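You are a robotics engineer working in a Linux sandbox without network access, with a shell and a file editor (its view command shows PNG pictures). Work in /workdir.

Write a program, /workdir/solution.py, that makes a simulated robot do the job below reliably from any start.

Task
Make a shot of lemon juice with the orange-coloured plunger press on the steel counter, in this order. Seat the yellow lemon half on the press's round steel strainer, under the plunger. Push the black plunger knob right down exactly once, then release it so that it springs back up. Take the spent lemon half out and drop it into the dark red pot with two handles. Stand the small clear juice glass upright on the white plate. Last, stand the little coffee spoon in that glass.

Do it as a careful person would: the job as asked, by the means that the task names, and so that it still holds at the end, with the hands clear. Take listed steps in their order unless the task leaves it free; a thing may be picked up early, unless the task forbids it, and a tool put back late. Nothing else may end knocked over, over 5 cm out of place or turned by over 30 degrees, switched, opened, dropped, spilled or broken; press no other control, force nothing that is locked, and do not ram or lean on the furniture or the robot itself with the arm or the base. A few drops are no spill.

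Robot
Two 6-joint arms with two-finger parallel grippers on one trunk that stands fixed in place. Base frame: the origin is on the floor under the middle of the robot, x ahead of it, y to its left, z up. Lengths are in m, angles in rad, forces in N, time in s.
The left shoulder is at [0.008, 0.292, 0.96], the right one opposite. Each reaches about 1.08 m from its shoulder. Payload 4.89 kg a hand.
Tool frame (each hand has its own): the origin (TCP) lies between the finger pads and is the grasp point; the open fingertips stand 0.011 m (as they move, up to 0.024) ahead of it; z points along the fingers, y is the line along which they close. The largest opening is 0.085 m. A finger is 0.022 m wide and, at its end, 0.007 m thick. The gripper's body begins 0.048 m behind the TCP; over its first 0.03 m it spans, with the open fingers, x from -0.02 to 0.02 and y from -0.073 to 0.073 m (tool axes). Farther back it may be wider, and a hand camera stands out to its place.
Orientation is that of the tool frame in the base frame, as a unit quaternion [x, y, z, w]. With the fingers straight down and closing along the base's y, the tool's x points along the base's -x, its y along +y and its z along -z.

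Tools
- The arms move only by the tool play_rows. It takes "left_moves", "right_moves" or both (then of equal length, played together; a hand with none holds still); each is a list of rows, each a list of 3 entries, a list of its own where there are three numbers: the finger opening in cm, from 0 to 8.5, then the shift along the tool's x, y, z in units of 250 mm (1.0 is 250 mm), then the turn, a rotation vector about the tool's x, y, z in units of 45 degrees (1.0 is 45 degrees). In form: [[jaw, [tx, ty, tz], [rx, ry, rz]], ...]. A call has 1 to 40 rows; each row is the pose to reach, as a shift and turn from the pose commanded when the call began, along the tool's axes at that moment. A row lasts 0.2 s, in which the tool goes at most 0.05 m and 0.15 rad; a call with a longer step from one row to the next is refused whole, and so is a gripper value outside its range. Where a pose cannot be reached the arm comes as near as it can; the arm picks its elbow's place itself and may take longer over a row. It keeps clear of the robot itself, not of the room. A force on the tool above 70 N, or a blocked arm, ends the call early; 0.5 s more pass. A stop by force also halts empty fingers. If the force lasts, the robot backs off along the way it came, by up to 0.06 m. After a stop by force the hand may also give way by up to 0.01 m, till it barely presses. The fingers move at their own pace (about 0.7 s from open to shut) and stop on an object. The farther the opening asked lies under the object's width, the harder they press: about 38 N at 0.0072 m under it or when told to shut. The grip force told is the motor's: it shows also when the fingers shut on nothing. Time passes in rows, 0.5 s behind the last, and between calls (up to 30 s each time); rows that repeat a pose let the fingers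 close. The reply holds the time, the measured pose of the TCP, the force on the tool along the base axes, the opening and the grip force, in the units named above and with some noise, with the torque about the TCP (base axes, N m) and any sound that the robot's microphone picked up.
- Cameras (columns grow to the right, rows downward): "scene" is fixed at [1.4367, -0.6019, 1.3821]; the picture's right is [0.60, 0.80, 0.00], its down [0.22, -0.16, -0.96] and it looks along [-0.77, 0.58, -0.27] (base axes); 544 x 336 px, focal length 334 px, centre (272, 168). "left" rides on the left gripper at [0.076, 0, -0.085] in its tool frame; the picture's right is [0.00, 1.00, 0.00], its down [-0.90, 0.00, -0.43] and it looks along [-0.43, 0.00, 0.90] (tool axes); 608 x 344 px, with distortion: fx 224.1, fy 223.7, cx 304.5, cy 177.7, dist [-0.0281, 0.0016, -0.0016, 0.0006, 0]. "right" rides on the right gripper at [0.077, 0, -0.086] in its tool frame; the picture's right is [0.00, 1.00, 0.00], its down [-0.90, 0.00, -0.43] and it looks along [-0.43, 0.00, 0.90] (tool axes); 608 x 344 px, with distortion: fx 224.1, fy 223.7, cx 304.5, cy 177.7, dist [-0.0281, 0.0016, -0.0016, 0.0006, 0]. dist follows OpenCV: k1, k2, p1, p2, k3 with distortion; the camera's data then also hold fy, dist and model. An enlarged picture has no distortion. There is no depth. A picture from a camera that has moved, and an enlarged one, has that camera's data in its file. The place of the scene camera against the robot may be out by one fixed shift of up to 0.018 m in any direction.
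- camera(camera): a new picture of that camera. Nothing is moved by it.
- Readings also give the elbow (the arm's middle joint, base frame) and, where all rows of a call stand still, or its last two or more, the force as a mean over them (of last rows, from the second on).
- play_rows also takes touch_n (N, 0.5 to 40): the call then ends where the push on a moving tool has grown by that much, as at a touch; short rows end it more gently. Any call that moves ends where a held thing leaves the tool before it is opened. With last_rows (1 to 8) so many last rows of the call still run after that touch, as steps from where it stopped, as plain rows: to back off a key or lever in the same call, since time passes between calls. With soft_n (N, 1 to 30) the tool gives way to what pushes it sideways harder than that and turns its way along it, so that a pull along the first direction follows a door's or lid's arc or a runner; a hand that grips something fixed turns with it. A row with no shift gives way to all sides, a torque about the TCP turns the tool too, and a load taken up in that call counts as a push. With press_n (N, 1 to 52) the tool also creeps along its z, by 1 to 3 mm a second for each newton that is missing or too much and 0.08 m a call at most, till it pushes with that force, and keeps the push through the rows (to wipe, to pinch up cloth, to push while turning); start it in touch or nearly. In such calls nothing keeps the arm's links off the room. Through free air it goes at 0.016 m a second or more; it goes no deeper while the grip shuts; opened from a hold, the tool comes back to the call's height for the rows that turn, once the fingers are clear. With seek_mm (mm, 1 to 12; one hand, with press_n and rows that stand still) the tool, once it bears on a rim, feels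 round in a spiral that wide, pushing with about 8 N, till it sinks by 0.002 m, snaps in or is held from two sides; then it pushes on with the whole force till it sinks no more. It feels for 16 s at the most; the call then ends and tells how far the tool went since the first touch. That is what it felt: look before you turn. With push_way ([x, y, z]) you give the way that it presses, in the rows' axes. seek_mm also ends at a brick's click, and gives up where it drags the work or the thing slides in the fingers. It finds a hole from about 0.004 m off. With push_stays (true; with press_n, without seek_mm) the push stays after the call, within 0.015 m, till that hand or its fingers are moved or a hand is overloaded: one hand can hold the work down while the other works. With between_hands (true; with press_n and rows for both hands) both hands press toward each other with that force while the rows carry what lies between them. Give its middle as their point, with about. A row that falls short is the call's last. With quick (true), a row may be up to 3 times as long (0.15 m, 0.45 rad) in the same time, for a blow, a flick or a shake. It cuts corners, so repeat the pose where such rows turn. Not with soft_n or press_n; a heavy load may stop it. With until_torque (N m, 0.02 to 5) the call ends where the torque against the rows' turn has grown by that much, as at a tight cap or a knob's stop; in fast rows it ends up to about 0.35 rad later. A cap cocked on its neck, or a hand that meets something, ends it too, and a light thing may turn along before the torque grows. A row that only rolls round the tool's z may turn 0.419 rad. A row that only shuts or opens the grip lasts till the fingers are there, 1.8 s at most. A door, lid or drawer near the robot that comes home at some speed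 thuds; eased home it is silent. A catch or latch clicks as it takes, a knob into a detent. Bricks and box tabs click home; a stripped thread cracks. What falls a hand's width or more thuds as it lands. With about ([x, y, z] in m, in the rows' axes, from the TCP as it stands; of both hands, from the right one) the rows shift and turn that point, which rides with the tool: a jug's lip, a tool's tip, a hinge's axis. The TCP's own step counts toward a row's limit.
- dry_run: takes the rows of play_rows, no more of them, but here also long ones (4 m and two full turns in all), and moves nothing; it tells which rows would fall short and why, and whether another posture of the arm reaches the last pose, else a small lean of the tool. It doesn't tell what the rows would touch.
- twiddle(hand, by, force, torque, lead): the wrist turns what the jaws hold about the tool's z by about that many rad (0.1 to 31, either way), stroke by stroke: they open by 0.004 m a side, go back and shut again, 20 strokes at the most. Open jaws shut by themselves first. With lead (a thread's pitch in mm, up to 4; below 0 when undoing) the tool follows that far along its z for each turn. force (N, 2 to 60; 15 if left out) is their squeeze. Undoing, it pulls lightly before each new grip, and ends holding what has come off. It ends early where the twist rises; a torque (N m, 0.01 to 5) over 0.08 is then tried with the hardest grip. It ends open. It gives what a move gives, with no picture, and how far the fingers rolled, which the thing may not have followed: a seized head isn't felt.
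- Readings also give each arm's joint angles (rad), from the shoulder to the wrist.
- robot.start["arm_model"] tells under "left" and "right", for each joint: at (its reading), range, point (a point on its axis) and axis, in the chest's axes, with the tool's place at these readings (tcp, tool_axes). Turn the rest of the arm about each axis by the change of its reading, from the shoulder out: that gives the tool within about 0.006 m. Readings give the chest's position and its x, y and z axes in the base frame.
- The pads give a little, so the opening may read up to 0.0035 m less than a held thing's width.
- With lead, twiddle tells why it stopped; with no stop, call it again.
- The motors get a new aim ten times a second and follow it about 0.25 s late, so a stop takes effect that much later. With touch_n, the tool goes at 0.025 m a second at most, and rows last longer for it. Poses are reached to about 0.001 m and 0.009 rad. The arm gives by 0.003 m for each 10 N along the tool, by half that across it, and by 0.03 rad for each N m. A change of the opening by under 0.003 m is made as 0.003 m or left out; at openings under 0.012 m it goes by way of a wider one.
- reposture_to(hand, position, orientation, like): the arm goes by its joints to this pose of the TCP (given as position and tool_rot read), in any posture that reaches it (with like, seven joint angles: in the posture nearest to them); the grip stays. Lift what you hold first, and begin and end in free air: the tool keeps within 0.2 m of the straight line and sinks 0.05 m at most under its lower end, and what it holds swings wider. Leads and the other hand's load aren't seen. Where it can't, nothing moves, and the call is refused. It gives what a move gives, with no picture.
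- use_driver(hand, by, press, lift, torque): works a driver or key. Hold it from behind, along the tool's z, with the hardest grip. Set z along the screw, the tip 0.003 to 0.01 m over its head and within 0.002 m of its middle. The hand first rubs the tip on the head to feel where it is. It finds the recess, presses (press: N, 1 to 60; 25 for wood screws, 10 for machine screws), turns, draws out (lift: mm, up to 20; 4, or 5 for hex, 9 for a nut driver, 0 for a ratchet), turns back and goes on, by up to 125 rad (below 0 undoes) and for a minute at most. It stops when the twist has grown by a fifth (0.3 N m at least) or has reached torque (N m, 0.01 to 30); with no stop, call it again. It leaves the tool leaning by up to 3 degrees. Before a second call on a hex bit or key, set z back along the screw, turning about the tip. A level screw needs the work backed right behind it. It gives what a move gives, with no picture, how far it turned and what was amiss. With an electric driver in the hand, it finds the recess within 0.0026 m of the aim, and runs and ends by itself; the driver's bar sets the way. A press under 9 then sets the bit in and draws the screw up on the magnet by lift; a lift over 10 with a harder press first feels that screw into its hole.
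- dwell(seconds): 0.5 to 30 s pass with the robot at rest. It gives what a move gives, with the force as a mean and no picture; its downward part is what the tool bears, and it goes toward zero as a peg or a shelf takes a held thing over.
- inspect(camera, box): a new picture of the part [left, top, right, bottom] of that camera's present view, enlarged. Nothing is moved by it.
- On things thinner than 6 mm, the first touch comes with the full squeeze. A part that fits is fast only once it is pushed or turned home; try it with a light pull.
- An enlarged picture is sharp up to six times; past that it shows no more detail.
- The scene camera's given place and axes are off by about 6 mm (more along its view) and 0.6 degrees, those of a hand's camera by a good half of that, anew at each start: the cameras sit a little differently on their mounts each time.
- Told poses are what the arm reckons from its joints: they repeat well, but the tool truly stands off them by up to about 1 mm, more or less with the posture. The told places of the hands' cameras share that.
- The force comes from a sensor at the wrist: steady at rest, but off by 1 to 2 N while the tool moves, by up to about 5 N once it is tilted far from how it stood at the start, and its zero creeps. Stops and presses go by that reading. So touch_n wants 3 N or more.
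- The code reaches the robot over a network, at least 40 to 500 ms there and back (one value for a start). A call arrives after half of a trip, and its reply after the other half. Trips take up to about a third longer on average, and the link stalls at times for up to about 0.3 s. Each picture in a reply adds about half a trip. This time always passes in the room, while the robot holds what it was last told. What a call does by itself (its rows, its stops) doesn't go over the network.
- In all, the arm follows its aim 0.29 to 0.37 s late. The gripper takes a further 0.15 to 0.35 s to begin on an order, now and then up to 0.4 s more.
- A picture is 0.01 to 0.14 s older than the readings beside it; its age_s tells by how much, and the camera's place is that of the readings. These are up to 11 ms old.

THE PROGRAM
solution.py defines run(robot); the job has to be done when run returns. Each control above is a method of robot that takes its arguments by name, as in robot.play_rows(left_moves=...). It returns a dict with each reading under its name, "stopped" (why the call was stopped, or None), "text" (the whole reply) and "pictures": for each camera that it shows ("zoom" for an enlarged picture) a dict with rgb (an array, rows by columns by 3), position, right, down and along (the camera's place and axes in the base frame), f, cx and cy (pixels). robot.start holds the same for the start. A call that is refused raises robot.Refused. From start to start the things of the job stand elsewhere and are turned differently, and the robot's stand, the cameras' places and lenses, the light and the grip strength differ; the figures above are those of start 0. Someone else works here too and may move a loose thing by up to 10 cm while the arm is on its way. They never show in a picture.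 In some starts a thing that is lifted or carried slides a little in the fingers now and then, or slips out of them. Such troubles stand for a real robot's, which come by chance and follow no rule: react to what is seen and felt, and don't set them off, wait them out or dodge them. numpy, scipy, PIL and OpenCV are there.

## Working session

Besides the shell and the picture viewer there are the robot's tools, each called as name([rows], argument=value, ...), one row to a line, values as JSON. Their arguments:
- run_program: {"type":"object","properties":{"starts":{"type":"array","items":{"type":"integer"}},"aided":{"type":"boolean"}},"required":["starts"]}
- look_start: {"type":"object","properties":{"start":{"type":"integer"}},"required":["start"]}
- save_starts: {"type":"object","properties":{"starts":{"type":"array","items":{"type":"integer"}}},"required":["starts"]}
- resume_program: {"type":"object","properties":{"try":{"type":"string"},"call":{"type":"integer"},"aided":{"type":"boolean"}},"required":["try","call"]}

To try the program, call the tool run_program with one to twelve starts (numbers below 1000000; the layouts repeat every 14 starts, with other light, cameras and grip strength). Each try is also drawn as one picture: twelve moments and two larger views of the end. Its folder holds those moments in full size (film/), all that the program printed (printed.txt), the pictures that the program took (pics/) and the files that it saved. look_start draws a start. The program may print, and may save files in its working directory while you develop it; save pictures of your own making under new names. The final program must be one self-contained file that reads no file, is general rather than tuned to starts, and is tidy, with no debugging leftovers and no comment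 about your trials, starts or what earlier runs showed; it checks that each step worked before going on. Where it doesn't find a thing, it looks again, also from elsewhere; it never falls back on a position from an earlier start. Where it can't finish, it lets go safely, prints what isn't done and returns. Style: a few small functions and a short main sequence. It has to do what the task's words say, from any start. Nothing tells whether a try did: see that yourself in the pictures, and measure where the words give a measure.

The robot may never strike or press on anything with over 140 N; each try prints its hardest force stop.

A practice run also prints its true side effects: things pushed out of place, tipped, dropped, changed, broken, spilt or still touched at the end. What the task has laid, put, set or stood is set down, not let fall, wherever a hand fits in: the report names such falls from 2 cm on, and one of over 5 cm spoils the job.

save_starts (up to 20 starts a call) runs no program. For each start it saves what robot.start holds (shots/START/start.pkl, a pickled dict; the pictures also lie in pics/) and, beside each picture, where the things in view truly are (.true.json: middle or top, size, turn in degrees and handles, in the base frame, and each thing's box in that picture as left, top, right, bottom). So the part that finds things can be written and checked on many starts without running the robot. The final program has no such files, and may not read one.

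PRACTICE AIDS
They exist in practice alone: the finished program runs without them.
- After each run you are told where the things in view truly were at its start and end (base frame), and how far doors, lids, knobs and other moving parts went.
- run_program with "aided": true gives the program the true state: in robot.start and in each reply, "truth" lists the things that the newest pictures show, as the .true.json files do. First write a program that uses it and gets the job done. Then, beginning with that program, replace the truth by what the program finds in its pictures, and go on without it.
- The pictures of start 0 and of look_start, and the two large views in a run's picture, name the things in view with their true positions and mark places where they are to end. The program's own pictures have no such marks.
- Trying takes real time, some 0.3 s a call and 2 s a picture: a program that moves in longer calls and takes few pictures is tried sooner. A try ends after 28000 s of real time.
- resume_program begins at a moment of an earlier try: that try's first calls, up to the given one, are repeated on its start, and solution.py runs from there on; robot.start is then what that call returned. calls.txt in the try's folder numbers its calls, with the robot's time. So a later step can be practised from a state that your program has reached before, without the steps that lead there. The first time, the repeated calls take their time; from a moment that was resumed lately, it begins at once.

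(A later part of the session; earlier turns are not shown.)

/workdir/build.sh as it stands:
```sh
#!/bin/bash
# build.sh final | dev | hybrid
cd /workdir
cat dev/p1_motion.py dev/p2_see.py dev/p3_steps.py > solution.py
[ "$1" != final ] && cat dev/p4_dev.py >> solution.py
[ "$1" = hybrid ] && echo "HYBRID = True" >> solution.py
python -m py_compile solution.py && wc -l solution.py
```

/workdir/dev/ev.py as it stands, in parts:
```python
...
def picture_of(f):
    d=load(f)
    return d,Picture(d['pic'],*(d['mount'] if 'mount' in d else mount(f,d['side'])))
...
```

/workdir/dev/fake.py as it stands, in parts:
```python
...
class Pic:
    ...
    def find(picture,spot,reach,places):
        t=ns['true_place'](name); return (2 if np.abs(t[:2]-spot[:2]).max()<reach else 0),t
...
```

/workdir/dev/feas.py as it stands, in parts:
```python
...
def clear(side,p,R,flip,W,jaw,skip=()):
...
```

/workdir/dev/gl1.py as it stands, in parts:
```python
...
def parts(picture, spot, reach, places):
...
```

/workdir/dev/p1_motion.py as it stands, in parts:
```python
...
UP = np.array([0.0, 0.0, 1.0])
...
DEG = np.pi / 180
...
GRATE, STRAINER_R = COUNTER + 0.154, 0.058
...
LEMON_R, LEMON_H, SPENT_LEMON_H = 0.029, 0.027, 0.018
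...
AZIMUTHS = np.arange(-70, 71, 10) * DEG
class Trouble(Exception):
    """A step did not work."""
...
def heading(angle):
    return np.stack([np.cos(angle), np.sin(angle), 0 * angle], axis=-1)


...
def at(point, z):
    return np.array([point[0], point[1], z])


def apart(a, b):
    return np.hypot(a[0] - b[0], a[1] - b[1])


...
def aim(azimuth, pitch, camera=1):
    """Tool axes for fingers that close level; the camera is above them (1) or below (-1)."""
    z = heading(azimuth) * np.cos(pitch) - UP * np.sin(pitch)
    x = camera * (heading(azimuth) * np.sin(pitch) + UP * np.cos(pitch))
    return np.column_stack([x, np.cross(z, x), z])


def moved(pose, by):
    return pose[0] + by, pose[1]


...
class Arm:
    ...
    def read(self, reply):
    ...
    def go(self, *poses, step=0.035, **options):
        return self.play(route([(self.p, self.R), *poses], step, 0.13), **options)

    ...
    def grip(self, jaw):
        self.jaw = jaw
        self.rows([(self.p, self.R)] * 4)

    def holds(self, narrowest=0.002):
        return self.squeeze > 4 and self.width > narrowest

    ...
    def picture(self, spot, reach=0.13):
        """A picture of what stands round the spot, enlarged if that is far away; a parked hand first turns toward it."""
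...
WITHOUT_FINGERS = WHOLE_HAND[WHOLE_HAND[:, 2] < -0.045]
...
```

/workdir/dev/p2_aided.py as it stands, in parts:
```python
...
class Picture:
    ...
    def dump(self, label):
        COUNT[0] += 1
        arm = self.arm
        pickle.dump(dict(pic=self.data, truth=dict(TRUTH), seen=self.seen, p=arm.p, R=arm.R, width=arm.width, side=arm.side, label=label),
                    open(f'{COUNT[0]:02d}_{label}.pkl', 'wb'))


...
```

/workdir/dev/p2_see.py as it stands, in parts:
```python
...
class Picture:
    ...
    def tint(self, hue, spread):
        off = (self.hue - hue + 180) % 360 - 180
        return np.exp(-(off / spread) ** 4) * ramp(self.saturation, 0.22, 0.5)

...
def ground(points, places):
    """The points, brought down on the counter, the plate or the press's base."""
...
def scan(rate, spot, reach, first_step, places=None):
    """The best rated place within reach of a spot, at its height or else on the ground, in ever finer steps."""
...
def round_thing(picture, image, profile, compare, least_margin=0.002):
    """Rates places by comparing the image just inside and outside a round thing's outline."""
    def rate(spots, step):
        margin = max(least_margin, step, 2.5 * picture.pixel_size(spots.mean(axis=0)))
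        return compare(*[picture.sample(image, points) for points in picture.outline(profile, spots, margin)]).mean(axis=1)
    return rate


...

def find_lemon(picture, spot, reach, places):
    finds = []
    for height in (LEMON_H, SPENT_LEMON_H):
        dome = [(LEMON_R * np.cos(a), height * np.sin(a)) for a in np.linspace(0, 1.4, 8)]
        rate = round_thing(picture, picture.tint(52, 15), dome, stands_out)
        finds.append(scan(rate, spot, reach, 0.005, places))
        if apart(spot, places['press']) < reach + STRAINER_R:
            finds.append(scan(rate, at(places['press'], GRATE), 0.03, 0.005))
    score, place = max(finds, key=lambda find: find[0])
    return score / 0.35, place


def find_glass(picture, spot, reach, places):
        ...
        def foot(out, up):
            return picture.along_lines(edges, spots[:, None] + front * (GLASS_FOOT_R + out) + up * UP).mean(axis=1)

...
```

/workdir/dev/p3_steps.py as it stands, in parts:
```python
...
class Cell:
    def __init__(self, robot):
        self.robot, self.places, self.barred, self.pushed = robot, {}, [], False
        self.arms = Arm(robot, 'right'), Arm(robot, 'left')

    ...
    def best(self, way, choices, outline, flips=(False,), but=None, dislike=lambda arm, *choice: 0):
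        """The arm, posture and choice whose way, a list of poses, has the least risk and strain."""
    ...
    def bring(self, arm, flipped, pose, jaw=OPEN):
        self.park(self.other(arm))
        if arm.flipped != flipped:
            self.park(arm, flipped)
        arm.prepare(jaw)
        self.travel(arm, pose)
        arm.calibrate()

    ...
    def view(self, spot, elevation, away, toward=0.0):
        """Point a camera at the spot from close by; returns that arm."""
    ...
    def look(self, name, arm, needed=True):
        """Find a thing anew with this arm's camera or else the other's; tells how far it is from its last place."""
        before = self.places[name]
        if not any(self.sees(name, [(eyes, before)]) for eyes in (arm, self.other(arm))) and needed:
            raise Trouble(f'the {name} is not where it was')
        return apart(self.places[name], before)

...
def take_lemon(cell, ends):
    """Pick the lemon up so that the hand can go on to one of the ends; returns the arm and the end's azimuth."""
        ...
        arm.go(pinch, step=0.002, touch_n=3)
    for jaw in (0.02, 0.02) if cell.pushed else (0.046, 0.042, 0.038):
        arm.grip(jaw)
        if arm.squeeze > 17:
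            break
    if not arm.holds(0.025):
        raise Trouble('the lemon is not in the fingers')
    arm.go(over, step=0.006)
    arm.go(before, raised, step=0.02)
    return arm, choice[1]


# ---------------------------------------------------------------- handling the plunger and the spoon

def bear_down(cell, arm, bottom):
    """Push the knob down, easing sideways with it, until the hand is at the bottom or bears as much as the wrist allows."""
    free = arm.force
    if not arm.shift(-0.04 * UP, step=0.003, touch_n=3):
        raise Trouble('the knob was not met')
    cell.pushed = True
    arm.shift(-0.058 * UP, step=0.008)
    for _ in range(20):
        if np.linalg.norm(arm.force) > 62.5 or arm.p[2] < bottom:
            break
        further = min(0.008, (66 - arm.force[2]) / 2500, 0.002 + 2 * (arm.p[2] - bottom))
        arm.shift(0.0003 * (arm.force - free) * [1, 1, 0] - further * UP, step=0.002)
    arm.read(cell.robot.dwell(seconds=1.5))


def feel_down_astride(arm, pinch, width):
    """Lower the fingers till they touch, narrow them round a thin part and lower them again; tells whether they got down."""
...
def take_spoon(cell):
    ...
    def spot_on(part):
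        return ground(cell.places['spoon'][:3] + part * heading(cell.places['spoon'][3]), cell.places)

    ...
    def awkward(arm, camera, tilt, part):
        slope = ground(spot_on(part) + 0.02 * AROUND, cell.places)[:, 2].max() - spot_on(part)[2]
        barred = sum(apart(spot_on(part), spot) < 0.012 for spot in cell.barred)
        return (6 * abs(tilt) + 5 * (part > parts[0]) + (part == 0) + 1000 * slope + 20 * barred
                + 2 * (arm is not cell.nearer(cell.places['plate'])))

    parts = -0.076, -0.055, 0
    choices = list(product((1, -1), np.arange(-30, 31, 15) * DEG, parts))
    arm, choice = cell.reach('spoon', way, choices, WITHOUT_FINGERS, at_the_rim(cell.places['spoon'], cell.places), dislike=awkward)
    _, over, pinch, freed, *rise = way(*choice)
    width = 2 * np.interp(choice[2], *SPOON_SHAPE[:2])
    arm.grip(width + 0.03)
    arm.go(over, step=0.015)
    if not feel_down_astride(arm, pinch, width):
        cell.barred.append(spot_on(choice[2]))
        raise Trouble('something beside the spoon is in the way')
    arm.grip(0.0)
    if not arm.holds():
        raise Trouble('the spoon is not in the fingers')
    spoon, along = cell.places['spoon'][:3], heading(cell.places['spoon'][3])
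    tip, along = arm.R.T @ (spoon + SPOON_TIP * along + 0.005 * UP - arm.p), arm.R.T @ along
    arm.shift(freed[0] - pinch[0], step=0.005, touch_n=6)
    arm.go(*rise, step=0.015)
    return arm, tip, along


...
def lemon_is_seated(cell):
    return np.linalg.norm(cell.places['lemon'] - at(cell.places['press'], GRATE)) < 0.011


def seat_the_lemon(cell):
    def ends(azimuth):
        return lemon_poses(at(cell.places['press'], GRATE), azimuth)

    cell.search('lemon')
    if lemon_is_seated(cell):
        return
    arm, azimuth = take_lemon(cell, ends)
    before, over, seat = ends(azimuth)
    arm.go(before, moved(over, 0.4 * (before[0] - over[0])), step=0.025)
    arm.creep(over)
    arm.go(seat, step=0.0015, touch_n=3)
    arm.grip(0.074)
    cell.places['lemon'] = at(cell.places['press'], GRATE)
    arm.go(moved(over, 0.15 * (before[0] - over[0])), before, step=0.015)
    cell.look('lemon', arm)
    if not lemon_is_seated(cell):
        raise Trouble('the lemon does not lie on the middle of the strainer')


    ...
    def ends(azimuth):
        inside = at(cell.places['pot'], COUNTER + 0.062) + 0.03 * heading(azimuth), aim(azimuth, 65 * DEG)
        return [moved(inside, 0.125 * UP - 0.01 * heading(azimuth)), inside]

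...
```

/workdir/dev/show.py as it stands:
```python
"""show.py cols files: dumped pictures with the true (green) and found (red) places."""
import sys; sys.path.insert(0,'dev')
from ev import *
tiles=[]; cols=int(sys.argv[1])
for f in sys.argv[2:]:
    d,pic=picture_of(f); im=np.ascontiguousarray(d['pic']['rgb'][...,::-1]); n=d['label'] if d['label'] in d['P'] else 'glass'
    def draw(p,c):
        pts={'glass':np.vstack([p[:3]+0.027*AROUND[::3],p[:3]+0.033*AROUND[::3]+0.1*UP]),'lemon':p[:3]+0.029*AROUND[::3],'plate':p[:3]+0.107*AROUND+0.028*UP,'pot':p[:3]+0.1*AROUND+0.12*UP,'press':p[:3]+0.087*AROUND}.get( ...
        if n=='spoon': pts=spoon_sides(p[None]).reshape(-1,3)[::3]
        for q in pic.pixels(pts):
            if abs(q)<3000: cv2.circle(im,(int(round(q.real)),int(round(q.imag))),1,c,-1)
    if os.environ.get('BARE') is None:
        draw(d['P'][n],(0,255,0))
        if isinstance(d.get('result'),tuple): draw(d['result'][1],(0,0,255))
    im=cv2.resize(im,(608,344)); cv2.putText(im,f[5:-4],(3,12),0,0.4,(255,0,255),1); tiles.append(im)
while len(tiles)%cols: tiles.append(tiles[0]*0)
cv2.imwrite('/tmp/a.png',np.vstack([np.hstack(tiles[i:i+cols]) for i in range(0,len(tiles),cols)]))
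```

```bash
cd /workdir; grep -H "lemon.*tilt" runs/*/log.txt | cut -c1-200 | head -60
```

```text
runs/037_start104/log.txt:PIC 54 lemon r rng=0.79 score=0.07 at=[ 0.926 -0.117  0.892] err= tilt 180 
runs/037_start104/log.txt:PIC 55 lemon r rng=0.75 score=0.01 at=[ 0.805 -0.76   0.88 ] err= tilt 180 
runs/037_start104/log.txt:PIC 56 lemon r rng=0.76 score=0.00 at=[ 0.935 -0.196  0.892] err= tilt 180 
runs/037_start104/log.txt:PIC 57 lemon r rng=0.79 score=0.12 at=[ 0.926 -0.117  0.892] err= tilt 180 
runs/037_start104/log.txt:PIC 58 lemon l rng=0.59 score=0.00 at=[0.675 0.209 0.88 ] err= tilt 180 MISSED
runs/037_start104/log.txt:PIC 60 lemon r rng=0.62 score=0.00 at=[ 1.099 -0.028  0.88 ] err= tilt 180 
runs/037_start104/log.txt:PIC 62 lemon r rng=0.54 score=0.11 at=[ 1.111 -0.165  0.88 ] err= tilt 180 
runs/037_start104/log.txt:PIC 64 lemon l rng=0.39 score=2.01 at=[0.879 0.247 0.88 ] err=[6.9 1.6 3. ] tilt 180 
runs/038_start112/log.txt:PIC 63 lemon l rng=0.30 score=1.37 at=[0.793 0.42  0.88 ] err=[-1.7 -7.8 -3. ] tilt 2 
runs/038_start114/log.txt:PIC 54 lemon r rng=0.73 score=1.50 at=[ 0.874 -0.029  1.034] err=[ 8.6 13.3  5. ] tilt 8 
runs/038_start114/log.txt:PIC 56 lemon l rng=0.22 score=2.71 at=[ 0.867 -0.042  1.034] err=[1.6 0.3 5. ] tilt 8 
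runs/038_start114/log.txt:PIC 59 lemon r rng=0.78 score=1.61 at=[0.762 0.04  0.88 ] err=[11.  11.2  4. ] tilt 180 
runs/038_start114/log.txt:PIC 61 lemon l rng=0.23 score=1.81 at=[0.751 0.027 0.88 ] err=[ 0.4 -2.2  4. ] tilt 180 
runs/038_start114/log.txt:PIC 64 lemon l rng=0.23 score=1.71 at=[0.752 0.027 0.88 ] err=[ 1.3 -1.6  4. ] tilt 180 
runs/038_start114/log.txt:PIC 66 lemon l rng=0.30 score=2.06 at=[0.997 0.31  0.88 ] err=[-3.5  1.3 -1. ] tilt 180 
runs/043_start126/log.txt:PIC 40 lemon r rng=0.61 score=2.23 at=[ 0.744 -0.236  0.889] err=[11.9  4.7  3. ] tilt 21 
runs/043_start126/log.txt:PIC 42 lemon r rng=0.22 score=2.85 at=[ 0.734 -0.244  0.89 ] err=[ 2.2 -2.9  4.2] tilt 21 
runs/043_start126/log.txt:PIC 43 lemon r rng=0.22 score=2.22 at=[0.883 0.043 1.034] err=[1.9 0.7 1. ] tilt 1 
runs/043_start126/log.txt:PIC 47 lemon r rng=0.78 score=1.65 at=[0.885 0.046 1.034] err=[3.9 3.7 1. ] tilt 1 
runs/043_start126/log.txt:PIC 48 lemon r rng=0.78 score=1.68 at=[0.885 0.046 1.034] err=[3.9 3.7 1. ] tilt 1 
runs/043_start126/log.txt:PIC 54 lemon r rng=0.77 score=1.92 at=[0.88  0.04  1.034] err=[-0.6 -2.   2. ] tilt 1 
runs/043_start126/log.txt:PIC 57 lemon r rng=0.77 score=1.88 at=[0.88  0.04  1.034] err=[-0.6 -2.   2. ] tilt 1 
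runs/043_start126/log.txt:PIC 59 lemon l rng=0.22 score=2.65 at=[0.881 0.041 1.034] err=[-0.4 -0.7  2. ] tilt 1 
runs/043_start126/log.txt:PIC 62 lemon r rng=0.83 score=0.06 at=[0.873 0.037 0.892] err= tilt 1 
runs/043_start126/log.txt:PIC 63 lemon r rng=0.69 score=0.01 at=[ 0.786 -0.684  0.88 ] err= tilt 1 
runs/043_start126/log.txt:PIC 64 lemon r rng=0.79 score=0.00 at=[0.919 0.036 1.034] err= tilt 1 
runs/043_start126/log.txt:PIC 65 lemon l rng=0.79 score=0.02 at=[0.877 0.04  0.892] err= tilt 1 
runs/043_start126/log.txt:PIC 66 lemon l rng=0.77 score=0.00 at=[0.98  0.354 0.88 ] err= tilt 1 MISSED
runs/043_start126/log.txt:PIC 68 lemon l rng=0.62 score=0.00 at=[1.07  0.019 0.88 ] err= tilt 1 
runs/043_start126/log.txt:PIC 70 lemon l rng=0.40 score=0.10 at=[0.882 0.025 0.892] err= tilt 1 
runs/043_start126/log.txt:PIC 72 lemon l rng=0.39 score=1.70 at=[0.755 0.407 0.88 ] err=[ 0.8 -4.6 -3. ] tilt 1 
runs/043_start133/log.txt:PIC 33 lemon r rng=0.63 score=2.61 at=[ 0.735 -0.189  0.889] err=[6.7 6.3 1. ] tilt 14 
runs/043_start133/log.txt:PIC 35 lemon r rng=0.23 score=2.86 at=[ 0.73  -0.192  0.889] err=[2. 3. 1.] tilt 14 
runs/043_start135/log.txt:PIC 33 lemon r rng=0.71 score=1.80 at=[ 0.82  -0.127  0.898] err=[-4.4 -1.5 11.4] tilt 25 
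runs/043_start135/log.txt:PIC 35 lemon r rng=0.23 score=2.58 at=[ 0.821 -0.124  0.898] err=[-3.3  1.6 11.3] tilt 25 
runs/043_start135/log.txt:PIC 38 lemon r rng=0.71 score=1.83 at=[ 0.819 -0.127  0.899] err=[-2.7  1.2 12.6] tilt 29 
runs/043_start135/log.txt:PIC 40 lemon r rng=0.23 score=2.44 at=[ 0.818 -0.125  0.899] err=[-3.7  2.7 13.3] tilt 29 WRONG
runs/043_start135/log.txt:PIC 41 lemon r rng=0.22 score=2.31 at=[0.828 0.037 1.034] err=[0.2 0.5 1. ] tilt 1 
runs/043_start135/log.txt:PIC 45 lemon r rng=0.74 score=2.00 at=[0.826 0.031 1.034] err=[-2.  -5.5  1. ] tilt 1 
runs/043_start135/log.txt:PIC 46 lemon r rng=0.74 score=2.04 at=[0.827 0.03  1.034] err=[-1.3 -6.2  1. ] tilt 1 
runs/043_start135/log.txt:PIC 52 lemon r rng=0.74 score=2.06 at=[0.828 0.031 1.034] err=[-1.4 -4.8  3. ] tilt 1 
runs/043_start135/log.txt:PIC 55 lemon r rng=0.74 score=2.13 at=[0.825 0.031 1.034] err=[-3.6 -5.5  3. ] tilt 1 
runs/043_start135/log.txt:PIC 57 lemon l rng=0.22 score=2.49 at=[0.827 0.037 1.034] err=[-2.3  0.5  3. ] tilt 1 
runs/043_start135/log.txt:PIC 60 lemon r rng=0.74 score=2.21 at=[0.825 0.031 1.034] err=[-2.3 -4.5  3. ] tilt 1 
runs/043_start135/log.txt:PIC 62 lemon l rng=0.22 score=2.63 at=[0.826 0.036 1.034] err=[-0.8  0.5  3. ] tilt 1 
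runs/043_start135/log.txt:PIC 65 lemon r rng=0.80 score=0.02 at=[0.824 0.033 0.892] err= tilt 1 
runs/043_start135/log.txt:PIC 66 lemon r rng=0.61 score=0.01 at=[ 0.702 -0.601  0.88 ] err= tilt 1 
runs/043_start135/log.txt:PIC 67 lemon r rng=0.74 score=0.00 at=[0.866 0.007 1.034] err= tilt 1 
runs/043_start135/log.txt:PIC 68 lemon l rng=0.59 score=0.18 at=[0.703 0.255 0.88 ] err=[ 0.4 -3.2 -2. ] tilt 1 MISSED
runs/043_start135/log.txt:PIC 69 lemon l rng=0.55 score=0.00 at=[0.669 0.376 0.88 ] err=[-33.8 117.6  -2. ] tilt 1 MISSED
runs/043_start135/log.txt:PIC 71 lemon l rng=0.57 score=1.45 at=[0.697 0.25  0.88 ] err=[-5.9 -8.5 -2. ] tilt 1 
runs/043_start136/log.txt:PIC 33 lemon r rng=0.77 score=0.79 at=[ 0.876 -0.08   0.88 ] err=[20.8 13.1  2. ] tilt 13 
runs/043_start136/log.txt:PIC 34 lemon r rng=0.70 score=0.02 at=[ 0.804 -0.651  0.88 ] err= tilt 13 
runs/043_start136/log.txt:PIC 35 lemon r rng=0.76 score=2.01 at=[ 0.862 -0.085  0.88 ] err=[7.2 7.8 2. ] tilt 13 
runs/043_start136/log.txt:PIC 36 lemon r rng=0.76 score=1.93 at=[ 0.862 -0.084  0.88 ] err=[7.2 8.8 2. ] tilt 13 
runs/043_start136/log.txt:PIC 37 lemon l rng=0.62 score=0.00 at=[0.756 0.27  0.88 ] err= tilt 13 
runs/043_start136/log.txt:PIC 39 lemon r rng=0.23 score=2.77 at=[ 0.857 -0.088  0.88 ] err=[1.8 5.1 2. ] tilt 13 
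runs/043_start137/log.txt:PIC 59 lemon r rng=0.84 score=0.16 at=[0.696 0.154 0.88 ] err=[ -29.9 -150.4  -90. ] tilt 5 
runs/043_start137/log.txt:PIC 60 lemon r rng=0.65 score=0.04 at=[ 0.693 -0.697  0.88 ] err= tilt 5 
runs/043_start137/log.txt:PIC 61 lemon r rng=0.78 score=0.00 at=[0.817 0.002 0.892] err= tilt 5 
```

```bash
cd /workdir; for b in 018 019 020 021 022 023 024 025 026 037 038 040; do n=$(ls -d runs/${b}_* 2>/dev/null | wc -l); echo "batch $b: $n runs"; done; echo; cat runs/02[0-5]_*/printed.txt runs/03[78]_*/printed.txt runs/040_*/printed.txt | sed -e 's/row [0-9]*//' -e 's/(left hand)//' -e 's/(right hand)//' | sort | uniq -c | sort -rn | head -30; grep -n "lemon" runs/043_start139/log.txt | cut -c1-160 | head -30
```

```text
batch 018: 1 runs
batch 019: 1 runs
batch 020: 12 runs
batch 021: 12 runs
batch 022: 12 runs
batch 023: 4 runs
batch 024: 12 runs
batch 025: 12 runs
batch 026: 1 runs
batch 037: 12 runs
batch 038: 12 runs
batch 040: 12 runs

     40 put the glass under the spout: the way is not clear
     22 stand the glass on the plate: the way is not clear
     21 drop the lemon into the pot: stopped in  : the held thing left the tool
     17 Not done: stand the spoon in the glass
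     14 Not done: stand the glass on the plate
     12 stand the spoon in the glass: stopped in  : the held thing left the tool
     12 solution.py:359: RuntimeWarning: invalid value encountered in divide
     12   return ndimage.gaussian_filter(slope ** 2, blur) / (ndimage.gaussian_filter(np.abs(slope) ** 2, blur) + faint ** 2)
     10 Not done: drop the lemon into the pot
      9 stand the spoon in the glass: the spoon is not in the fingers
      8 Not done: see the juice and the plunger up
      8 Not done: seat the lemon
      8 Not done: put the glass under the spout
      8 Not done: push the plunger once
      7 stand the glass on the plate: the glass has been moved
      7 put the glass under the spout: the glass has been moved
      6 stand the spoon in the glass: something is in the way
      6 something is in the way
      6 drop the lemon into the pot: the way is not clear
      5 stand the spoon in the glass: the spoon is not where it was
      5 seat the lemon: stopped in  : the held thing left the tool
      4 stand the spoon in the glass: there is no clear way to reach it
      2 plan right False [-57] gaps 0.036 0.175
      2 Traceback (most recent call last):
      2   File "solution.py", line 173, in go
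      2     return self.play(route([(self.p, self.R), *poses], step, 0.13), **options)
      2            ~~~~~~~~~^^^^^^^^^^^^^^^^^^^^^^^^^^^^^^^^^^^^^^^^^^^^^^^^^^^^^^^^^^
      2 
      1 true spoon [ 0.95       -0.474       0.88        1.55334303]
      1 true spoon [ 0.901      -0.382       0.88       -2.02458193]
76:== seat_the_lemon
81:PIC 29 lemon r rng=0.67 score=0.02 at=[ 0.81  -0.592  0.88 ] err=  
83:PIC 30 lemon r rng=0.70 score=2.75 at=[ 0.811 -0.12   0.889] err=[5.4 0.8 0. ]  
85:PIC 31 lemon l rng=0.79 score=0.14 at=[ 0.761 -0.075  0.9  ] err=[-44.9  45.7  10.9]  
87:PIC 32 lemon l rng=0.67 score=0.00 at=[0.841 0.451 0.88 ] err=  
93:PIC 34 lemon r rng=0.23 score=2.79 at=[ 0.807 -0.12   0.889] err=[0.8 1.1 0. ]  
111:PIC 37 lemon r rng=0.76 score=0.33 at=[ 0.774 -0.003  0.88 ] err=[-28.6 -49.2   0. ] tilt 180 
113:PIC 38 lemon r rng=0.63 score=0.03 at=[ 0.754 -0.568  0.88 ] err= tilt 180 
115:PIC 39 lemon r rng=0.80 score=1.02 at=[0.809 0.046 0.88 ] err=[5.7 0.3 0. ] tilt 180 
117:PIC 40 lemon l rng=0.77 score=2.27 at=[0.824 0.021 0.88 ] err=[ 21.1 -24.7   0. ] tilt 180 WRONG
119:PIC 41 lemon l rng=0.68 score=0.00 at=[0.867 0.448 0.88 ] err= tilt 180 
125:PIC 43 lemon l rng=0.22 score=1.41 at=[0.799 0.044 0.88 ] err=[-3.9 -1.8  0. ] tilt 180 
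131:PIC 46 lemon l rng=0.23 score=1.46 at=[0.814 0.045 0.88 ] err=[11.1 -1.1  0. ] tilt 180 
137:PIC 49 lemon l rng=0.23 score=1.41 at=[0.812 0.044 0.88 ] err=[ 8.5 -1.8  0. ] tilt 180 
149:PIC 50 lemon l rng=0.23 score=1.43 at=[0.95  0.082 1.034] err=[22.4 -8.7  0. ] tilt 180 WRONG
159:PIC 53 lemon l rng=0.78 score=1.32 at=[0.969 0.058 1.034] err=[ 41.4 -32.7   0. ] tilt 180 WRONG
165:PIC 55 lemon r rng=0.23 score=1.47 at=[0.935 0.111 1.034] err=[ 7.4 20.3  0. ] tilt 180 WRONG
176:PIC 58 lemon l rng=0.24 score=1.13 at=[0.938 0.073 1.034] err=[ 10.4 -18.2   0. ] tilt 180 WRONG
187:PIC 61 lemon r rng=0.24 score=1.51 at=[0.937 0.113 1.034] err=[ 8.7 21.6  0. ] tilt 180 WRONG
200:PIC 65 lemon l rng=0.78 score=1.32 at=[0.97  0.059 1.034] err=[ 42. -32.   0.] tilt 180 WRONG
206:PIC 67 lemon r rng=0.25 score=1.68 at=[0.933 0.114 1.034] err=[ 4.7 23.   0. ] tilt 180 WRONG
217:PIC 70 lemon l rng=0.24 score=1.60 at=[0.942 0.075 1.034] err=[ 14.1 -16.    0. ] tilt 180 WRONG
228:PIC 73 lemon r rng=0.24 score=1.48 at=[0.935 0.112 1.034] err=[ 7.4 21.   0. ] tilt 180 WRONG
241:PIC 77 lemon l rng=0.78 score=1.32 at=[0.969 0.059 1.034] err=[ 40.7 -32.    0. ] tilt 180 WRONG
247:PIC 79 lemon r rng=0.25 score=1.68 at=[0.933 0.114 1.034] err=[ 4.7 23.   0. ] tilt 180 WRONG
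258:PIC 82 lemon l rng=0.24 score=1.57 at=[0.941 0.075 1.034] err=[ 13.4 -16.    0. ] tilt 180 WRONG
269:PIC 85 lemon r rng=0.24 score=1.54 at=[0.937 0.113 1.034] err=[ 8.7 21.8  0. ] tilt 180 WRONG
282:PIC 89 lemon l rng=0.78 score=1.33 at=[0.969 0.06  1.034] err=[ 40.7 -31.2   0. ] tilt 180 WRONG
288:PIC 91 lemon r rng=0.25 score=1.71 at=[0.933 0.114 1.034] err=[ 4.7 23.   0. ] tilt 180 WRONG
299:PIC 94 lemon l rng=0.24 score=1.49 at=[0.942 0.075 1.034] err=[ 14.1 -16.    0. ] tilt 180 WRONG
```

```bash
cd /workdir; BARE=1 python dev/show.py 3 runs/043_start139/{039,040,043,050,055,058}_lemon.pkl; ls -la /tmp/a.png
```

```text
-rw-r--r-- 1 agent agent 1710218 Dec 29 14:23 /tmp/a.png
```

View /tmp/a.png

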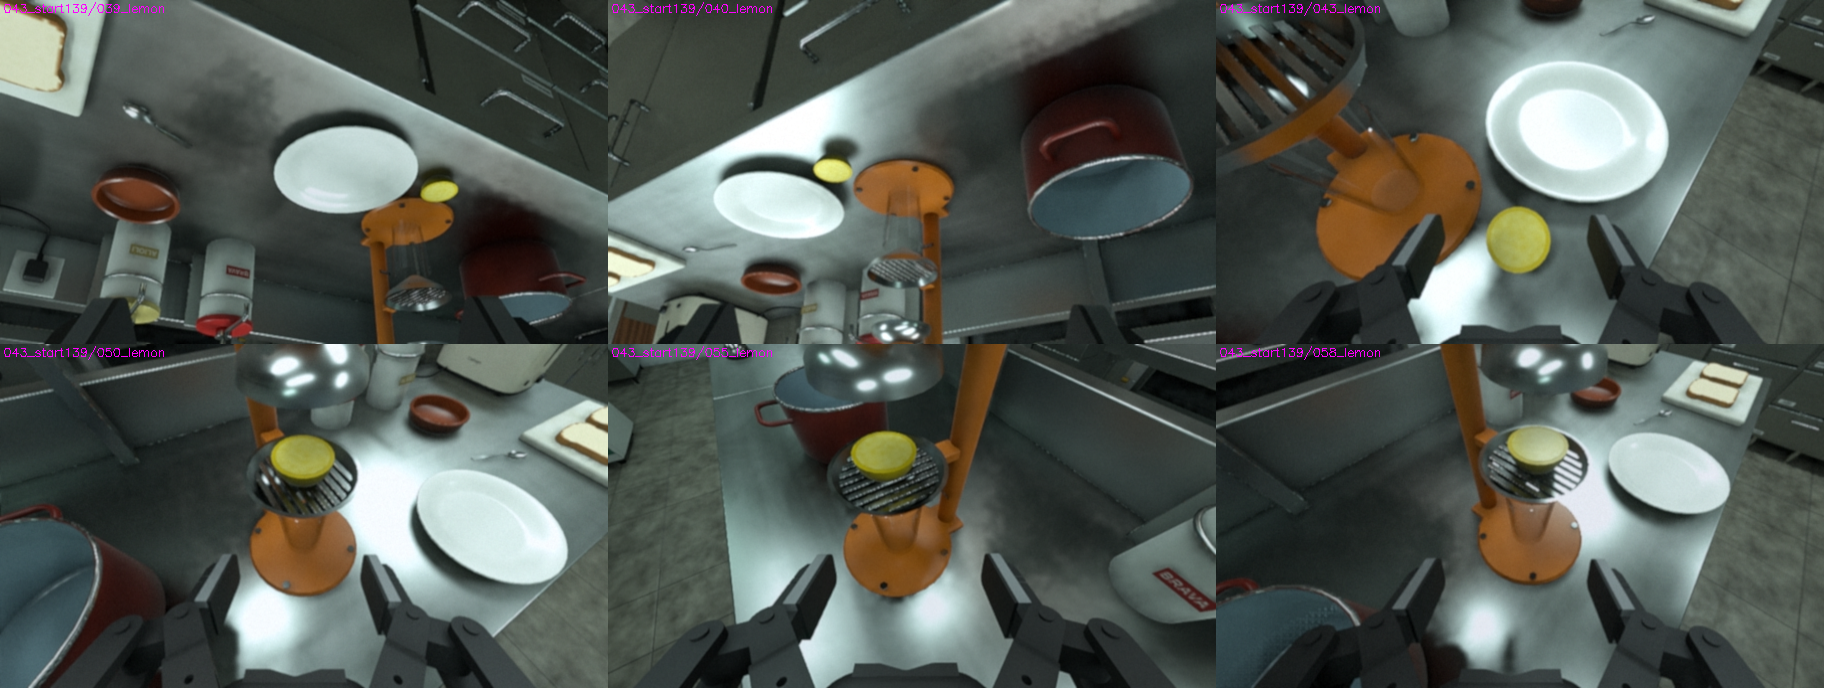

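```bash
cd /workdir; nproc; cat > dev/ev_up.py <<'EOF'
import sys; sys.path.insert(0,'dev')
from ev import *
from multiprocessing import Pool
def one(f):
    try:
        d,pic=picture_of(f)
    except Exception as e:
        return None
    if 'result' not in d or d['result'][0]<0.8 or 'lemon half' not in d['truth']: return None
    t=d['truth']['lemon half']; places=d['places']; spot=d['result'][1]
    out=[]
    for face,pole in ((0,LEMON_H),(0,SPENT_LEMON_H),(LEMON_H,0)):
        dome=[(LEMON_R*np.cos(a),face+(pole-face)*np.sin(a)) for a in np.linspace(0,1.4,8)]
        rate=round_thing(pic,pic.tint(52,15),dome,stands_out)
        s,p=scan(rate,spot,0.06,0.005,None if spot[2]>1 else places)
        out.append((s/0.35,(p-t['centre'])[:2]*1000))
    return f,t.get('tilt',0),np.linalg.norm(pic.eye-spot),spot[2],out
if __name__=='__main__':
    with Pool(2) as P: R=[r for r in P.map(one,sys.argv[1:],4) if r]
    pickle.dump(R,open('/tmp/up.pkl','wb'))
    for f,tilt,rng,z,o in R:
        ratio=o[2][0]/max(o[0][0],o[1][0])
        if tilt>90 or ratio>0.95: print(f[5:],'tilt',tilt,'rng %.2f z %.3f'%(rng,z),*['%.2f %s'%(s,e.round(0)) for s,e in o],'ratio %.2f'%ratio)
    print(len(R))
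EOF
time python dev/ev_up.py runs/043_*/*_lemon.pkl runs/038_*/*_lemon.pkl runs/037_*/*_lemon.pkl
```

```text
2
043_start128/069_lemon.pkl tilt 0 rng 0.41 z 0.880 2.85 [ 0. -2.] 2.85 [ 1. -2.] 2.79 [-8.  1.] ratio 0.98
043_start130/054_lemon.pkl tilt 0 rng 0.60 z 1.034 2.05 [-6.  6.] 1.64 [ 5. -2.] 1.95 [-26.  18.] ratio 0.95
043_start130/062_lemon.pkl tilt 0 rng 0.61 z 0.880 2.84 [1. 1.] 2.76 [ 3. -1.] 2.70 [-14.   9.] ratio 0.95
043_start136/035_lemon.pkl tilt 13 rng 0.76 z 0.880 2.01 [7. 7.] 1.71 [15. 14.] 2.29 [-14.  -9.] ratio 1.14
043_start136/036_lemon.pkl tilt 13 rng 0.76 z 0.880 1.92 [7. 8.] 1.65 [15. 15.] 2.16 [-14. -11.] ratio 1.12
043_start137/062_lemon.pkl tilt 5 rng 0.65 z 0.880 1.48 [ 82. -52.] 1.58 [ 82. -52.] 1.69 [ 86. -51.] ratio 1.07
043_start137/063_lemon.pkl tilt 5 rng 0.65 z 0.880 1.39 [ 95. -24.] 1.45 [ 96. -23.] 1.59 [ 99. -30.] ratio 1.10
043_start137/065_lemon.pkl tilt 5 rng 0.28 z 0.880 0.94 [-58.  73.] 0.90 [-57.  72.] 1.07 [-5. 65.] ratio 1.13
043_start137/069_lemon.pkl tilt 5 rng 0.66 z 0.880 1.34 [ 92. -37.] 1.39 [ 92. -37.] 1.37 [ 94. -39.] ratio 0.99
043_start137/072_lemon.pkl tilt 5 rng 0.66 z 0.880 1.33 [ 94. -35.] 1.35 [ 94. -35.] 1.35 [ 95. -37.] ratio 1.00
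043_start137/075_lemon.pkl tilt 5 rng 0.66 z 0.880 1.34 [ 94. -35.] 1.35 [ 94. -35.] 1.35 [ 95. -38.] ratio 1.00
043_start137/078_lemon.pkl tilt 5 rng 0.66 z 0.880 1.32 [ 94. -35.] 1.34 [ 94. -36.] 1.36 [ 95. -38.] ratio 1.01
043_start137/081_lemon.pkl tilt 5 rng 0.66 z 0.880 1.32 [ 94. -35.] 1.34 [ 93. -36.] 1.34 [ 95. -38.] ratio 1.00
043_start139/039_lemon.pkl tilt 180 rng 0.80 z 0.880 1.93 [20. 19.] 1.64 [23. 31.] 2.15 [6. 2.] ratio 1.12
043_start139/040_lemon.pkl tilt 180 rng 0.77 z 0.880 2.26 [ 21. -24.] 1.94 [ 27. -31.] 2.51 [ 5. -8.] ratio 1.11
043_start139/043_lemon.pkl tilt 180 rng 0.22 z 0.880 1.44 [-4. -2.] 1.42 [-4. -2.] 2.85 [-1. -1.] ratio 1.98
043_start139/046_lemon.pkl tilt 180 rng 0.23 z 0.880 1.47 [11. -1.] 1.37 [ 2. -4.] 2.81 [-0. -2.] ratio 1.92
043_start139/049_lemon.pkl tilt 180 rng 0.23 z 0.880 1.40 [-1. -4.] 1.38 [ 0. -3.] 2.82 [-1. -1.] ratio 2.01
043_start139/050_lemon.pkl tilt 180 rng 0.23 z 1.034 1.43 [23. -9.] 1.26 [ 31. -12.] 2.44 [ 2. -3.] ratio 1.71
043_start139/053_lemon.pkl tilt 180 rng 0.78 z 1.034 1.31 [ 30. -12.] 1.32 [ 41. -32.] 1.98 [ 8. -7.] ratio 1.50
043_start139/055_lemon.pkl tilt 180 rng 0.23 z 1.034 1.48 [ 7. 21.] 1.40 [20. 30.] 2.57 [1. 4.] ratio 1.74
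043_start139/058_lemon.pkl tilt 180 rng 0.24 z 1.034 1.13 [ 11. -19.] 0.96 [ 11. -19.] 1.43 [ 0. -4.] ratio 1.27
043_start139/061_lemon.pkl tilt 180 rng 0.24 z 1.034 1.51 [ 8. 22.] 1.41 [22. 31.] 2.53 [2. 4.] ratio 1.68
043_start139/065_lemon.pkl tilt 180 rng 0.78 z 1.034 1.29 [ 30. -13.] 1.31 [ 42. -32.] 2.05 [ 7. -7.] ratio 1.57
043_start139/067_lemon.pkl tilt 180 rng 0.25 z 1.034 1.69 [ 4. 23.] 1.40 [ 4. 21.] 2.58 [1. 4.] ratio 1.53
043_start139/070_lemon.pkl tilt 180 rng 0.24 z 1.034 1.60 [ 14. -16.] 1.37 [ 26. -19.] 1.86 [ 1. -3.] ratio 1.16
043_start139/073_lemon.pkl tilt 180 rng 0.24 z 1.034 1.47 [ 7. 21.] 1.39 [21. 31.] 2.46 [1. 4.] ratio 1.68
043_start139/077_lemon.pkl tilt 180 rng 0.78 z 1.034 1.31 [ 30. -13.] 1.33 [ 41. -32.] 2.04 [ 7. -7.] ratio 1.54
043_start139/079_lemon.pkl tilt 180 rng 0.25 z 1.034 1.68 [ 4. 23.] 1.33 [ 0. 37.] 2.55 [1. 4.] ratio 1.51
043_start139/082_lemon.pkl tilt 180 rng 0.24 z 1.034 1.57 [ 14. -16.] 1.38 [ 26. -19.] 1.85 [ 0. -2.] ratio 1.17
043_start139/085_lemon.pkl tilt 180 rng 0.24 z 1.034 1.54 [ 9. 21.] 1.40 [21. 31.] 2.49 [1. 4.] ratio 1.62
043_start139/089_lemon.pkl tilt 180 rng 0.78 z 1.034 1.28 [ 29. -12.] 1.33 [ 40. -31.] 2.02 [ 6. -7.] ratio 1.52
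043_start139/091_lemon.pkl tilt 180 rng 0.25 z 1.034 1.70 [ 4. 23.] 1.41 [ 4. 21.] 2.57 [1. 4.] ratio 1.52
043_start139/094_lemon.pkl tilt 180 rng 0.24 z 1.034 1.48 [ 14. -16.] 1.27 [ 26. -20.] 1.68 [ 1. -3.] ratio 1.13
043_start139/097_lemon.pkl tilt 180 rng 0.24 z 1.034 1.52 [ 9. 21.] 1.38 [21. 31.] 2.50 [2. 4.] ratio 1.64
043_start139/101_lemon.pkl tilt 180 rng 0.76 z 1.034 1.33 [ 30. -13.] 1.32 [ 41. -32.] 2.08 [ 7. -7.] ratio 1.56
043_start139/103_lemon.pkl tilt 180 rng 0.23 z 1.034 1.58 [ 6. 21.] 1.34 [19. 31.] 2.48 [1. 4.] ratio 1.57
043_start139/106_lemon.pkl tilt 180 rng 0.24 z 1.034 1.61 [ 14. -16.] 1.40 [ 26. -19.] 1.87 [ 1. -3.] ratio 1.16
043_start139/109_lemon.pkl tilt 180 rng 0.24 z 1.034 1.58 [ 7. 21.] 1.40 [22. 31.] 2.53 [2. 4.] ratio 1.60
038_start114/059_lemon.pkl tilt 180 rng 0.78 z 0.880 1.60 [11. 12.] 1.37 [18. 17.] 1.82 [-3. -5.] ratio 1.14
038_start114/061_lemon.pkl tilt 180 rng 0.23 z 0.880 1.82 [ 0. -2.] 1.49 [-2. -1.] 2.79 [-4.  4.] ratio 1.53
038_start114/064_lemon.pkl tilt 180 rng 0.23 z 0.880 1.73 [ 2. -1.] 1.47 [-0. -2.] 2.76 [-4.  3.] ratio 1.60
038_start114/066_lemon.pkl tilt 180 rng 0.30 z 0.880 2.07 [-4.  1.] 1.96 [-4.  1.] 2.86 [-1.  2.] ratio 1.38
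037_start103/046_lemon.pkl tilt 0 rng 0.64 z 1.034 1.62 [-5. -8.] 1.53 [5. 2.] 1.59 [-24. -27.] ratio 0.98
037_start103/049_lemon.pkl tilt 0 rng 0.63 z 1.034 1.61 [-5. -9.] 1.60 [5. 2.] 1.58 [-22. -28.] ratio 0.98
037_start104/064_lemon.pkl tilt 180 rng 0.39 z 0.880 2.02 [7. 2.] 1.90 [7. 2.] 2.68 [0. 2.] ratio 1.33
395
real	0m28.812s
user	0m52.090s
sys	0m3.952s
```

```bash
cd /workdir; for i in 1 2 3; do cp dev/p${i}_*e*.py /tmp/ 2>/dev/null; done; cp dev/p1_motion.py dev/old/p1_043.py; cp dev/p2_see.py dev/old/p2_043.py; cp dev/p3_steps.py dev/old/p3_043.py
python - <<'EOF'
import re
def sub(path, old, new):
    s=open(path).read(); assert s.count(old)==1,(path,old,s.count(old)); open(path,'w').write(s.replace(old,new))
sub('dev/p2_see.py','''def find_lemon(picture, spot, reach, places):
    finds = []
    for height in (LEMON_H, SPENT_LEMON_H):
        dome = [(LEMON_R * np.cos(a), height * np.sin(a)) for a in np.linspace(0, 1.4, 8)]
        rate = round_thing(picture, picture.tint(52, 15), dome, stands_out)
        finds.append(scan(rate, spot, reach, 0.005, places))
        if apart(spot, places['press']) < reach + STRAINER_R:
            finds.append(scan(rate, at(places['press'], GRATE), 0.03, 0.005))
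    score, place = max(finds, key=lambda find: find[0])
    return score / 0.35, place
''','''def find_lemon(picture, spot, reach, places):
    """The place of a lemon that lies cut face up is half its height above its foot."""
    finds = []
    for face, pole, clear_match in ((0, LEMON_H, 0.35), (0, SPENT_LEMON_H, 0.35), (LEMON_H, 0, 0.39)):
        dome = [(LEMON_R * np.cos(a), face + (pole - face) * np.sin(a)) for a in np.linspace(0, 1.4, 8)]
        rate = round_thing(picture, picture.tint(52, 15), dome, stands_out)
        scans = [scan(rate, spot, reach, 0.005, places)]
        if apart(spot, places['press']) < reach + STRAINER_R:
            scans.append(scan(rate, at(places['press'], GRATE), 0.03, 0.005))
        finds += [(score / clear_match, foot + face / 2 * UP) for score, foot in scans]
    return max(finds, key=lambda find: find[0])
''')
p='dev/p3_steps.py'
sub(p,'''    arm.go(before, raised, step=0.02)
    return arm, choice[1]
''','''    arm.go(before, raised, step=0.02)
    return arm, choice[1]


def lies_face_up(cell):
    lemon = cell.places['lemon']
    return lemon[2] - (GRATE if lemon[2] > GRATE - 0.01 else ground(lemon, cell.places)[2]) > 0.01


def roll_over(cell):
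    """Turn the hand over with the lemon; returns poses from which it tips onto its cut face on the strainer."""
    def way(azimuth):
        R, ahead = aim(azimuth, 12 * DEG, -1), heading(azimuth)
        on_edge = at(cell.places['press'], GRATE + 0.021) + 0.009 * ahead - 0.011 * R[:, 2], R
        return [moved(on_edge, 0.02 * UP - 0.115 * ahead), moved(on_edge, 0.02 * UP), on_edge]

    arm, flipped, choice = cell.best(way, [(azimuth,) for azimuth in AZIMUTHS], WITHOUT_FINGERS, flips=(False, True))
    cell.bring(arm, flipped, way(*choice)[0])
    return way(*choice)
''')
sub(p,'''    arm, azimuth = take_lemon(cell, ends)
    before, over, seat = ends(azimuth)
''','''    arm, azimuth = take_lemon(cell, ends)
    face_up = lies_face_up(cell)
    before, over, seat = roll_over(cell) if face_up else ends(azimuth)
''')
sub(p,'''    cell.look('lemon', arm)
    if not lemon_is_seated(cell):''','''    cell.look('lemon', cell.view(cell.places['lemon'], 35 * DEG, 0.25) if face_up else arm)
    if not lemon_is_seated(cell):''')
sub(p,"self.robot, self.places, self.barred, self.pushed = robot, {}, [], False","self.robot, self.places, self.pinched_at, self.pushed = robot, {}, [], False")
sub(p,'''        barred = sum(apart(spot_on(part), spot) < 0.012 for spot in cell.barred)
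        return (6 * abs(tilt) + 5 * (part > parts[0]) + (part == 0) + 1000 * slope + 20 * barred
''','''        failures = sum(apart(spot_on(part), spot) < 0.012 for spot in cell.pinched_at)
        return (6 * abs(tilt) + 5 * (part > parts[0]) + (part == 0) + 1000 * slope + 8 * failures
''')
sub(p,'''    if not feel_down_astride(arm, pinch, width):
        cell.barred.append(spot_on(choice[2]))
        raise Trouble('something beside the spoon is in the way')
    arm.grip(0.0)
    if not arm.holds():
        raise Trouble('the spoon is not in the fingers')
''','''    cell.pinched_at.append(spot_on(choice[2]))
    if not feel_down_astride(arm, pinch, width):
        raise Trouble('something beside the spoon is in the way')
    arm.grip(0.0)
    if not arm.holds():
        raise Trouble('the spoon is not in the fingers')
    cell.pinched_at.clear()
''')
EOF
./build.sh dev; grep -n -B3 -A6 DROPPED runs/043_start139/log.txt | cut -c1-170; awk 'NR>=55 && NR<=125' runs/043_start139/calls.txt | cut -c1-100
```

```text
1219 solution.py
99-  t=193.0 r p=[ 0.7593 -0.1206  1.0724] err=[ 0.3 -0.7  0.4] F=[-3.1 -2.5  0.7] w=0.0514 g=20.2   
100-  t=195.0 r p=[ 0.7846 -0.0264  1.0721] err=[-0.8  0.3 -0.1] F=[-2.3 -3.1  0.3] w=0.0514 g=19.8   
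101-  t=196.7 r p=[0.8053 0.0434 1.0723] err=[ 0.3 -0.4  0.3] F=[-3.3 -3.   1.8] w=0.0655 g=0.2   ['heard: thud']
102:DROPPED at [0.805 0.043 1.072]
103-  t=199.2 r p=[0.8053 0.0434 1.0721] err=[ 0.   0.  -0.2] F=[-3.  -3.2  1.6] w=0.0851 g=0.0   
104-  t=204.8 r p=[0.7207 0.0303 1.1348] err=[-0.6  0.4  0.1] F=[-2.2 -3.3  0.5] w=0.0851 g=0.1 {'touch_n': 10}  
105-  t=210.4 r p=[ 0.6463 -0.32    1.2602] err=[-0.6  0.7  1.1] F=[-1.8 -2.5  0.5] w=0.0851 g=0.1   
106-  t=214.7 r p=[ 0.4704 -0.3996  1.2999] err=[ 0.4  0.4 -0.1] F=[-1.8 -2.4  1.1] w=0.0851 g=0.1   
107-  t=216.0 r p=[ 0.4695 -0.4007  1.2998] err=[-0.5 -0.7 -0.2] F=[-2.  -2.5  0.8] w=0.0851 g=0.0   
108-  t=217.8 r p=[ 0.4698 -0.3999  1.3   ] err=[-0.2  0.1  0. ] F=[-1.2 -2.4  0.6] w=0.0851 g=0.0   
55 110.0 s play_rows
56 110.4 s inspect
57 111.3 s inspect
58 113.7 s play_rows
59 114.1 s inspect
60 117.8 s play_rows
61 120.4 s play_rows
62 123.3 s play_rows
63 125.0 s play_rows
64 127.6 s play_rows
65 130.0 s play_rows
66 130.4 s inspect
67 136.8 s play_rows
68 140.7 s play_rows
69 142.1 s play_rows
70 143.5 s play_rows
71 147.6 s reposture_to
72 148.0 s inspect
73 150.1 s play_rows
74 150.5 s inspect
75 153.5 s play_rows
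76 154.0 s inspect
77 156.7 s play_rows
78 157.1 s inspect
79 159.8 s play_rows
80 160.3 s inspect
81 163.0 s play_rows
82 163.4 s inspect
83 170.3 s play_rows
84 174.0 s play_rows
85 175.3 s play_rows
86 175.8 s inspect
87 176.8 s inspect
88 178.8 s play_rows
89 181.0 s play_rows
90 184.5 s play_rows
91 187.8 s play_rows
92 190.1 s play_rows
93 193.0 s play_rows
94 195.0 s play_rows
95 196.7 s play_rows
96 199.2 s play_rows
97 204.8 s play_rows
98 210.4 s play_rows
99 214.7 s play_rows
100 216.0 s play_rows
101 217.8 s play_rows
102 218.2 s inspect
103 219.0 s inspect
104 219.6 s inspect
105 222.5 s play_rows
106 222.9 s inspect
107 225.6 s play_rows
108 226.0 s inspect
109 228.8 s play_rows
110 229.3 s inspect
111 232.1 s play_rows
112 232.6 s inspect
113 239.4 s play_rows
114 242.8 s play_rows
115 244.2 s play_rows
116 244.6 s inspect
117 245.5 s inspect
118 246.2 s inspect
119 249.7 s play_rows
120 251.1 s play_rows
121 251.6 s inspect
122 252.5 s inspect
123 253.3 s inspect
124 255.9 s play_rows
125 257.3 s play_rows
```

resume_program(try="043_start139", call=101, aided=true)

```text
start 139: the program ran to its end; ended at 723 s after 228 calls; force stops 0; side effects: none; picture: runs/044_start139/film.png
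truly, at the start (base frame, m): lemon half middle [0.806, -0.121, 0.902], turned -162.0 degrees; citrus press strainer top [0.93, 0.09, 1.034], turned 90.0 degrees; citrus press plunger middle [0.93, 0.09, 1.193], slid to -0.0 (shut 0.0, open 0.086); enamel pot middle [0.956, 0.396, 0.94], turned 1.0 degrees; small glass middle [0.896, 0.075, 0.942], turned 98.0 degrees; serving platter middle [0.844, -0.109, 0.894], turned -162.0 degrees; coffee spoon middle [0.901, -0.382, 0.885], turned -116.0 degrees
truly, at the end (base frame, m): lemon half middle [0.98, 0.405, 0.898], turned -172.0 degrees; citrus press strainer top [0.93, 0.09, 1.034], turned 90.0 degrees; citrus press plunger middle [0.93, 0.09, 1.193], slid to -0.0 (shut 0.0, open 0.086); enamel pot middle [0.956, 0.396, 0.94], turned 0.0 degrees; small glass middle [0.81, -0.196, 0.939], turned 72.0 degrees; serving platter middle [0.813, -0.188, 0.894], turned -162.0 degrees; coffee spoon middle [0.815, -0.192, 0.951], turned -164.0 degrees
truly, parts that move: citrus press plunger slides from 0 (shut) to 86 (open) mm: -0 at the start, -0 to 75.4 on the way, -0 at the end; napkin drawer slides from 0 (shut) to 400 (open) mm: 0 at the start, 0 to 0 on the way, 0 at the end; brava sauce pump head slides from 0 (shut) to 30 (open) mm: -0 at the start, -0 to -0 on the way, -0 at the end; roll drawer slides from 0 (shut) to 400 (open) mm: 0 at the start, 0 to 0 on the way, 0 at the end; alioli pump head slides from 0 (shut) to 30 (open) mm: -0 at the start, -0 to -0 on the way, -0 at the end; toaster browning dial turns from 0 (shut) to 250 (open) degrees: 100 at the start, 100 to 100 on the way, 100 at the end; toaster lever slides from 0 (shut) to 76 (open) mm: -0 at the start, -0 to -0 on the way, -0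 at the end
```

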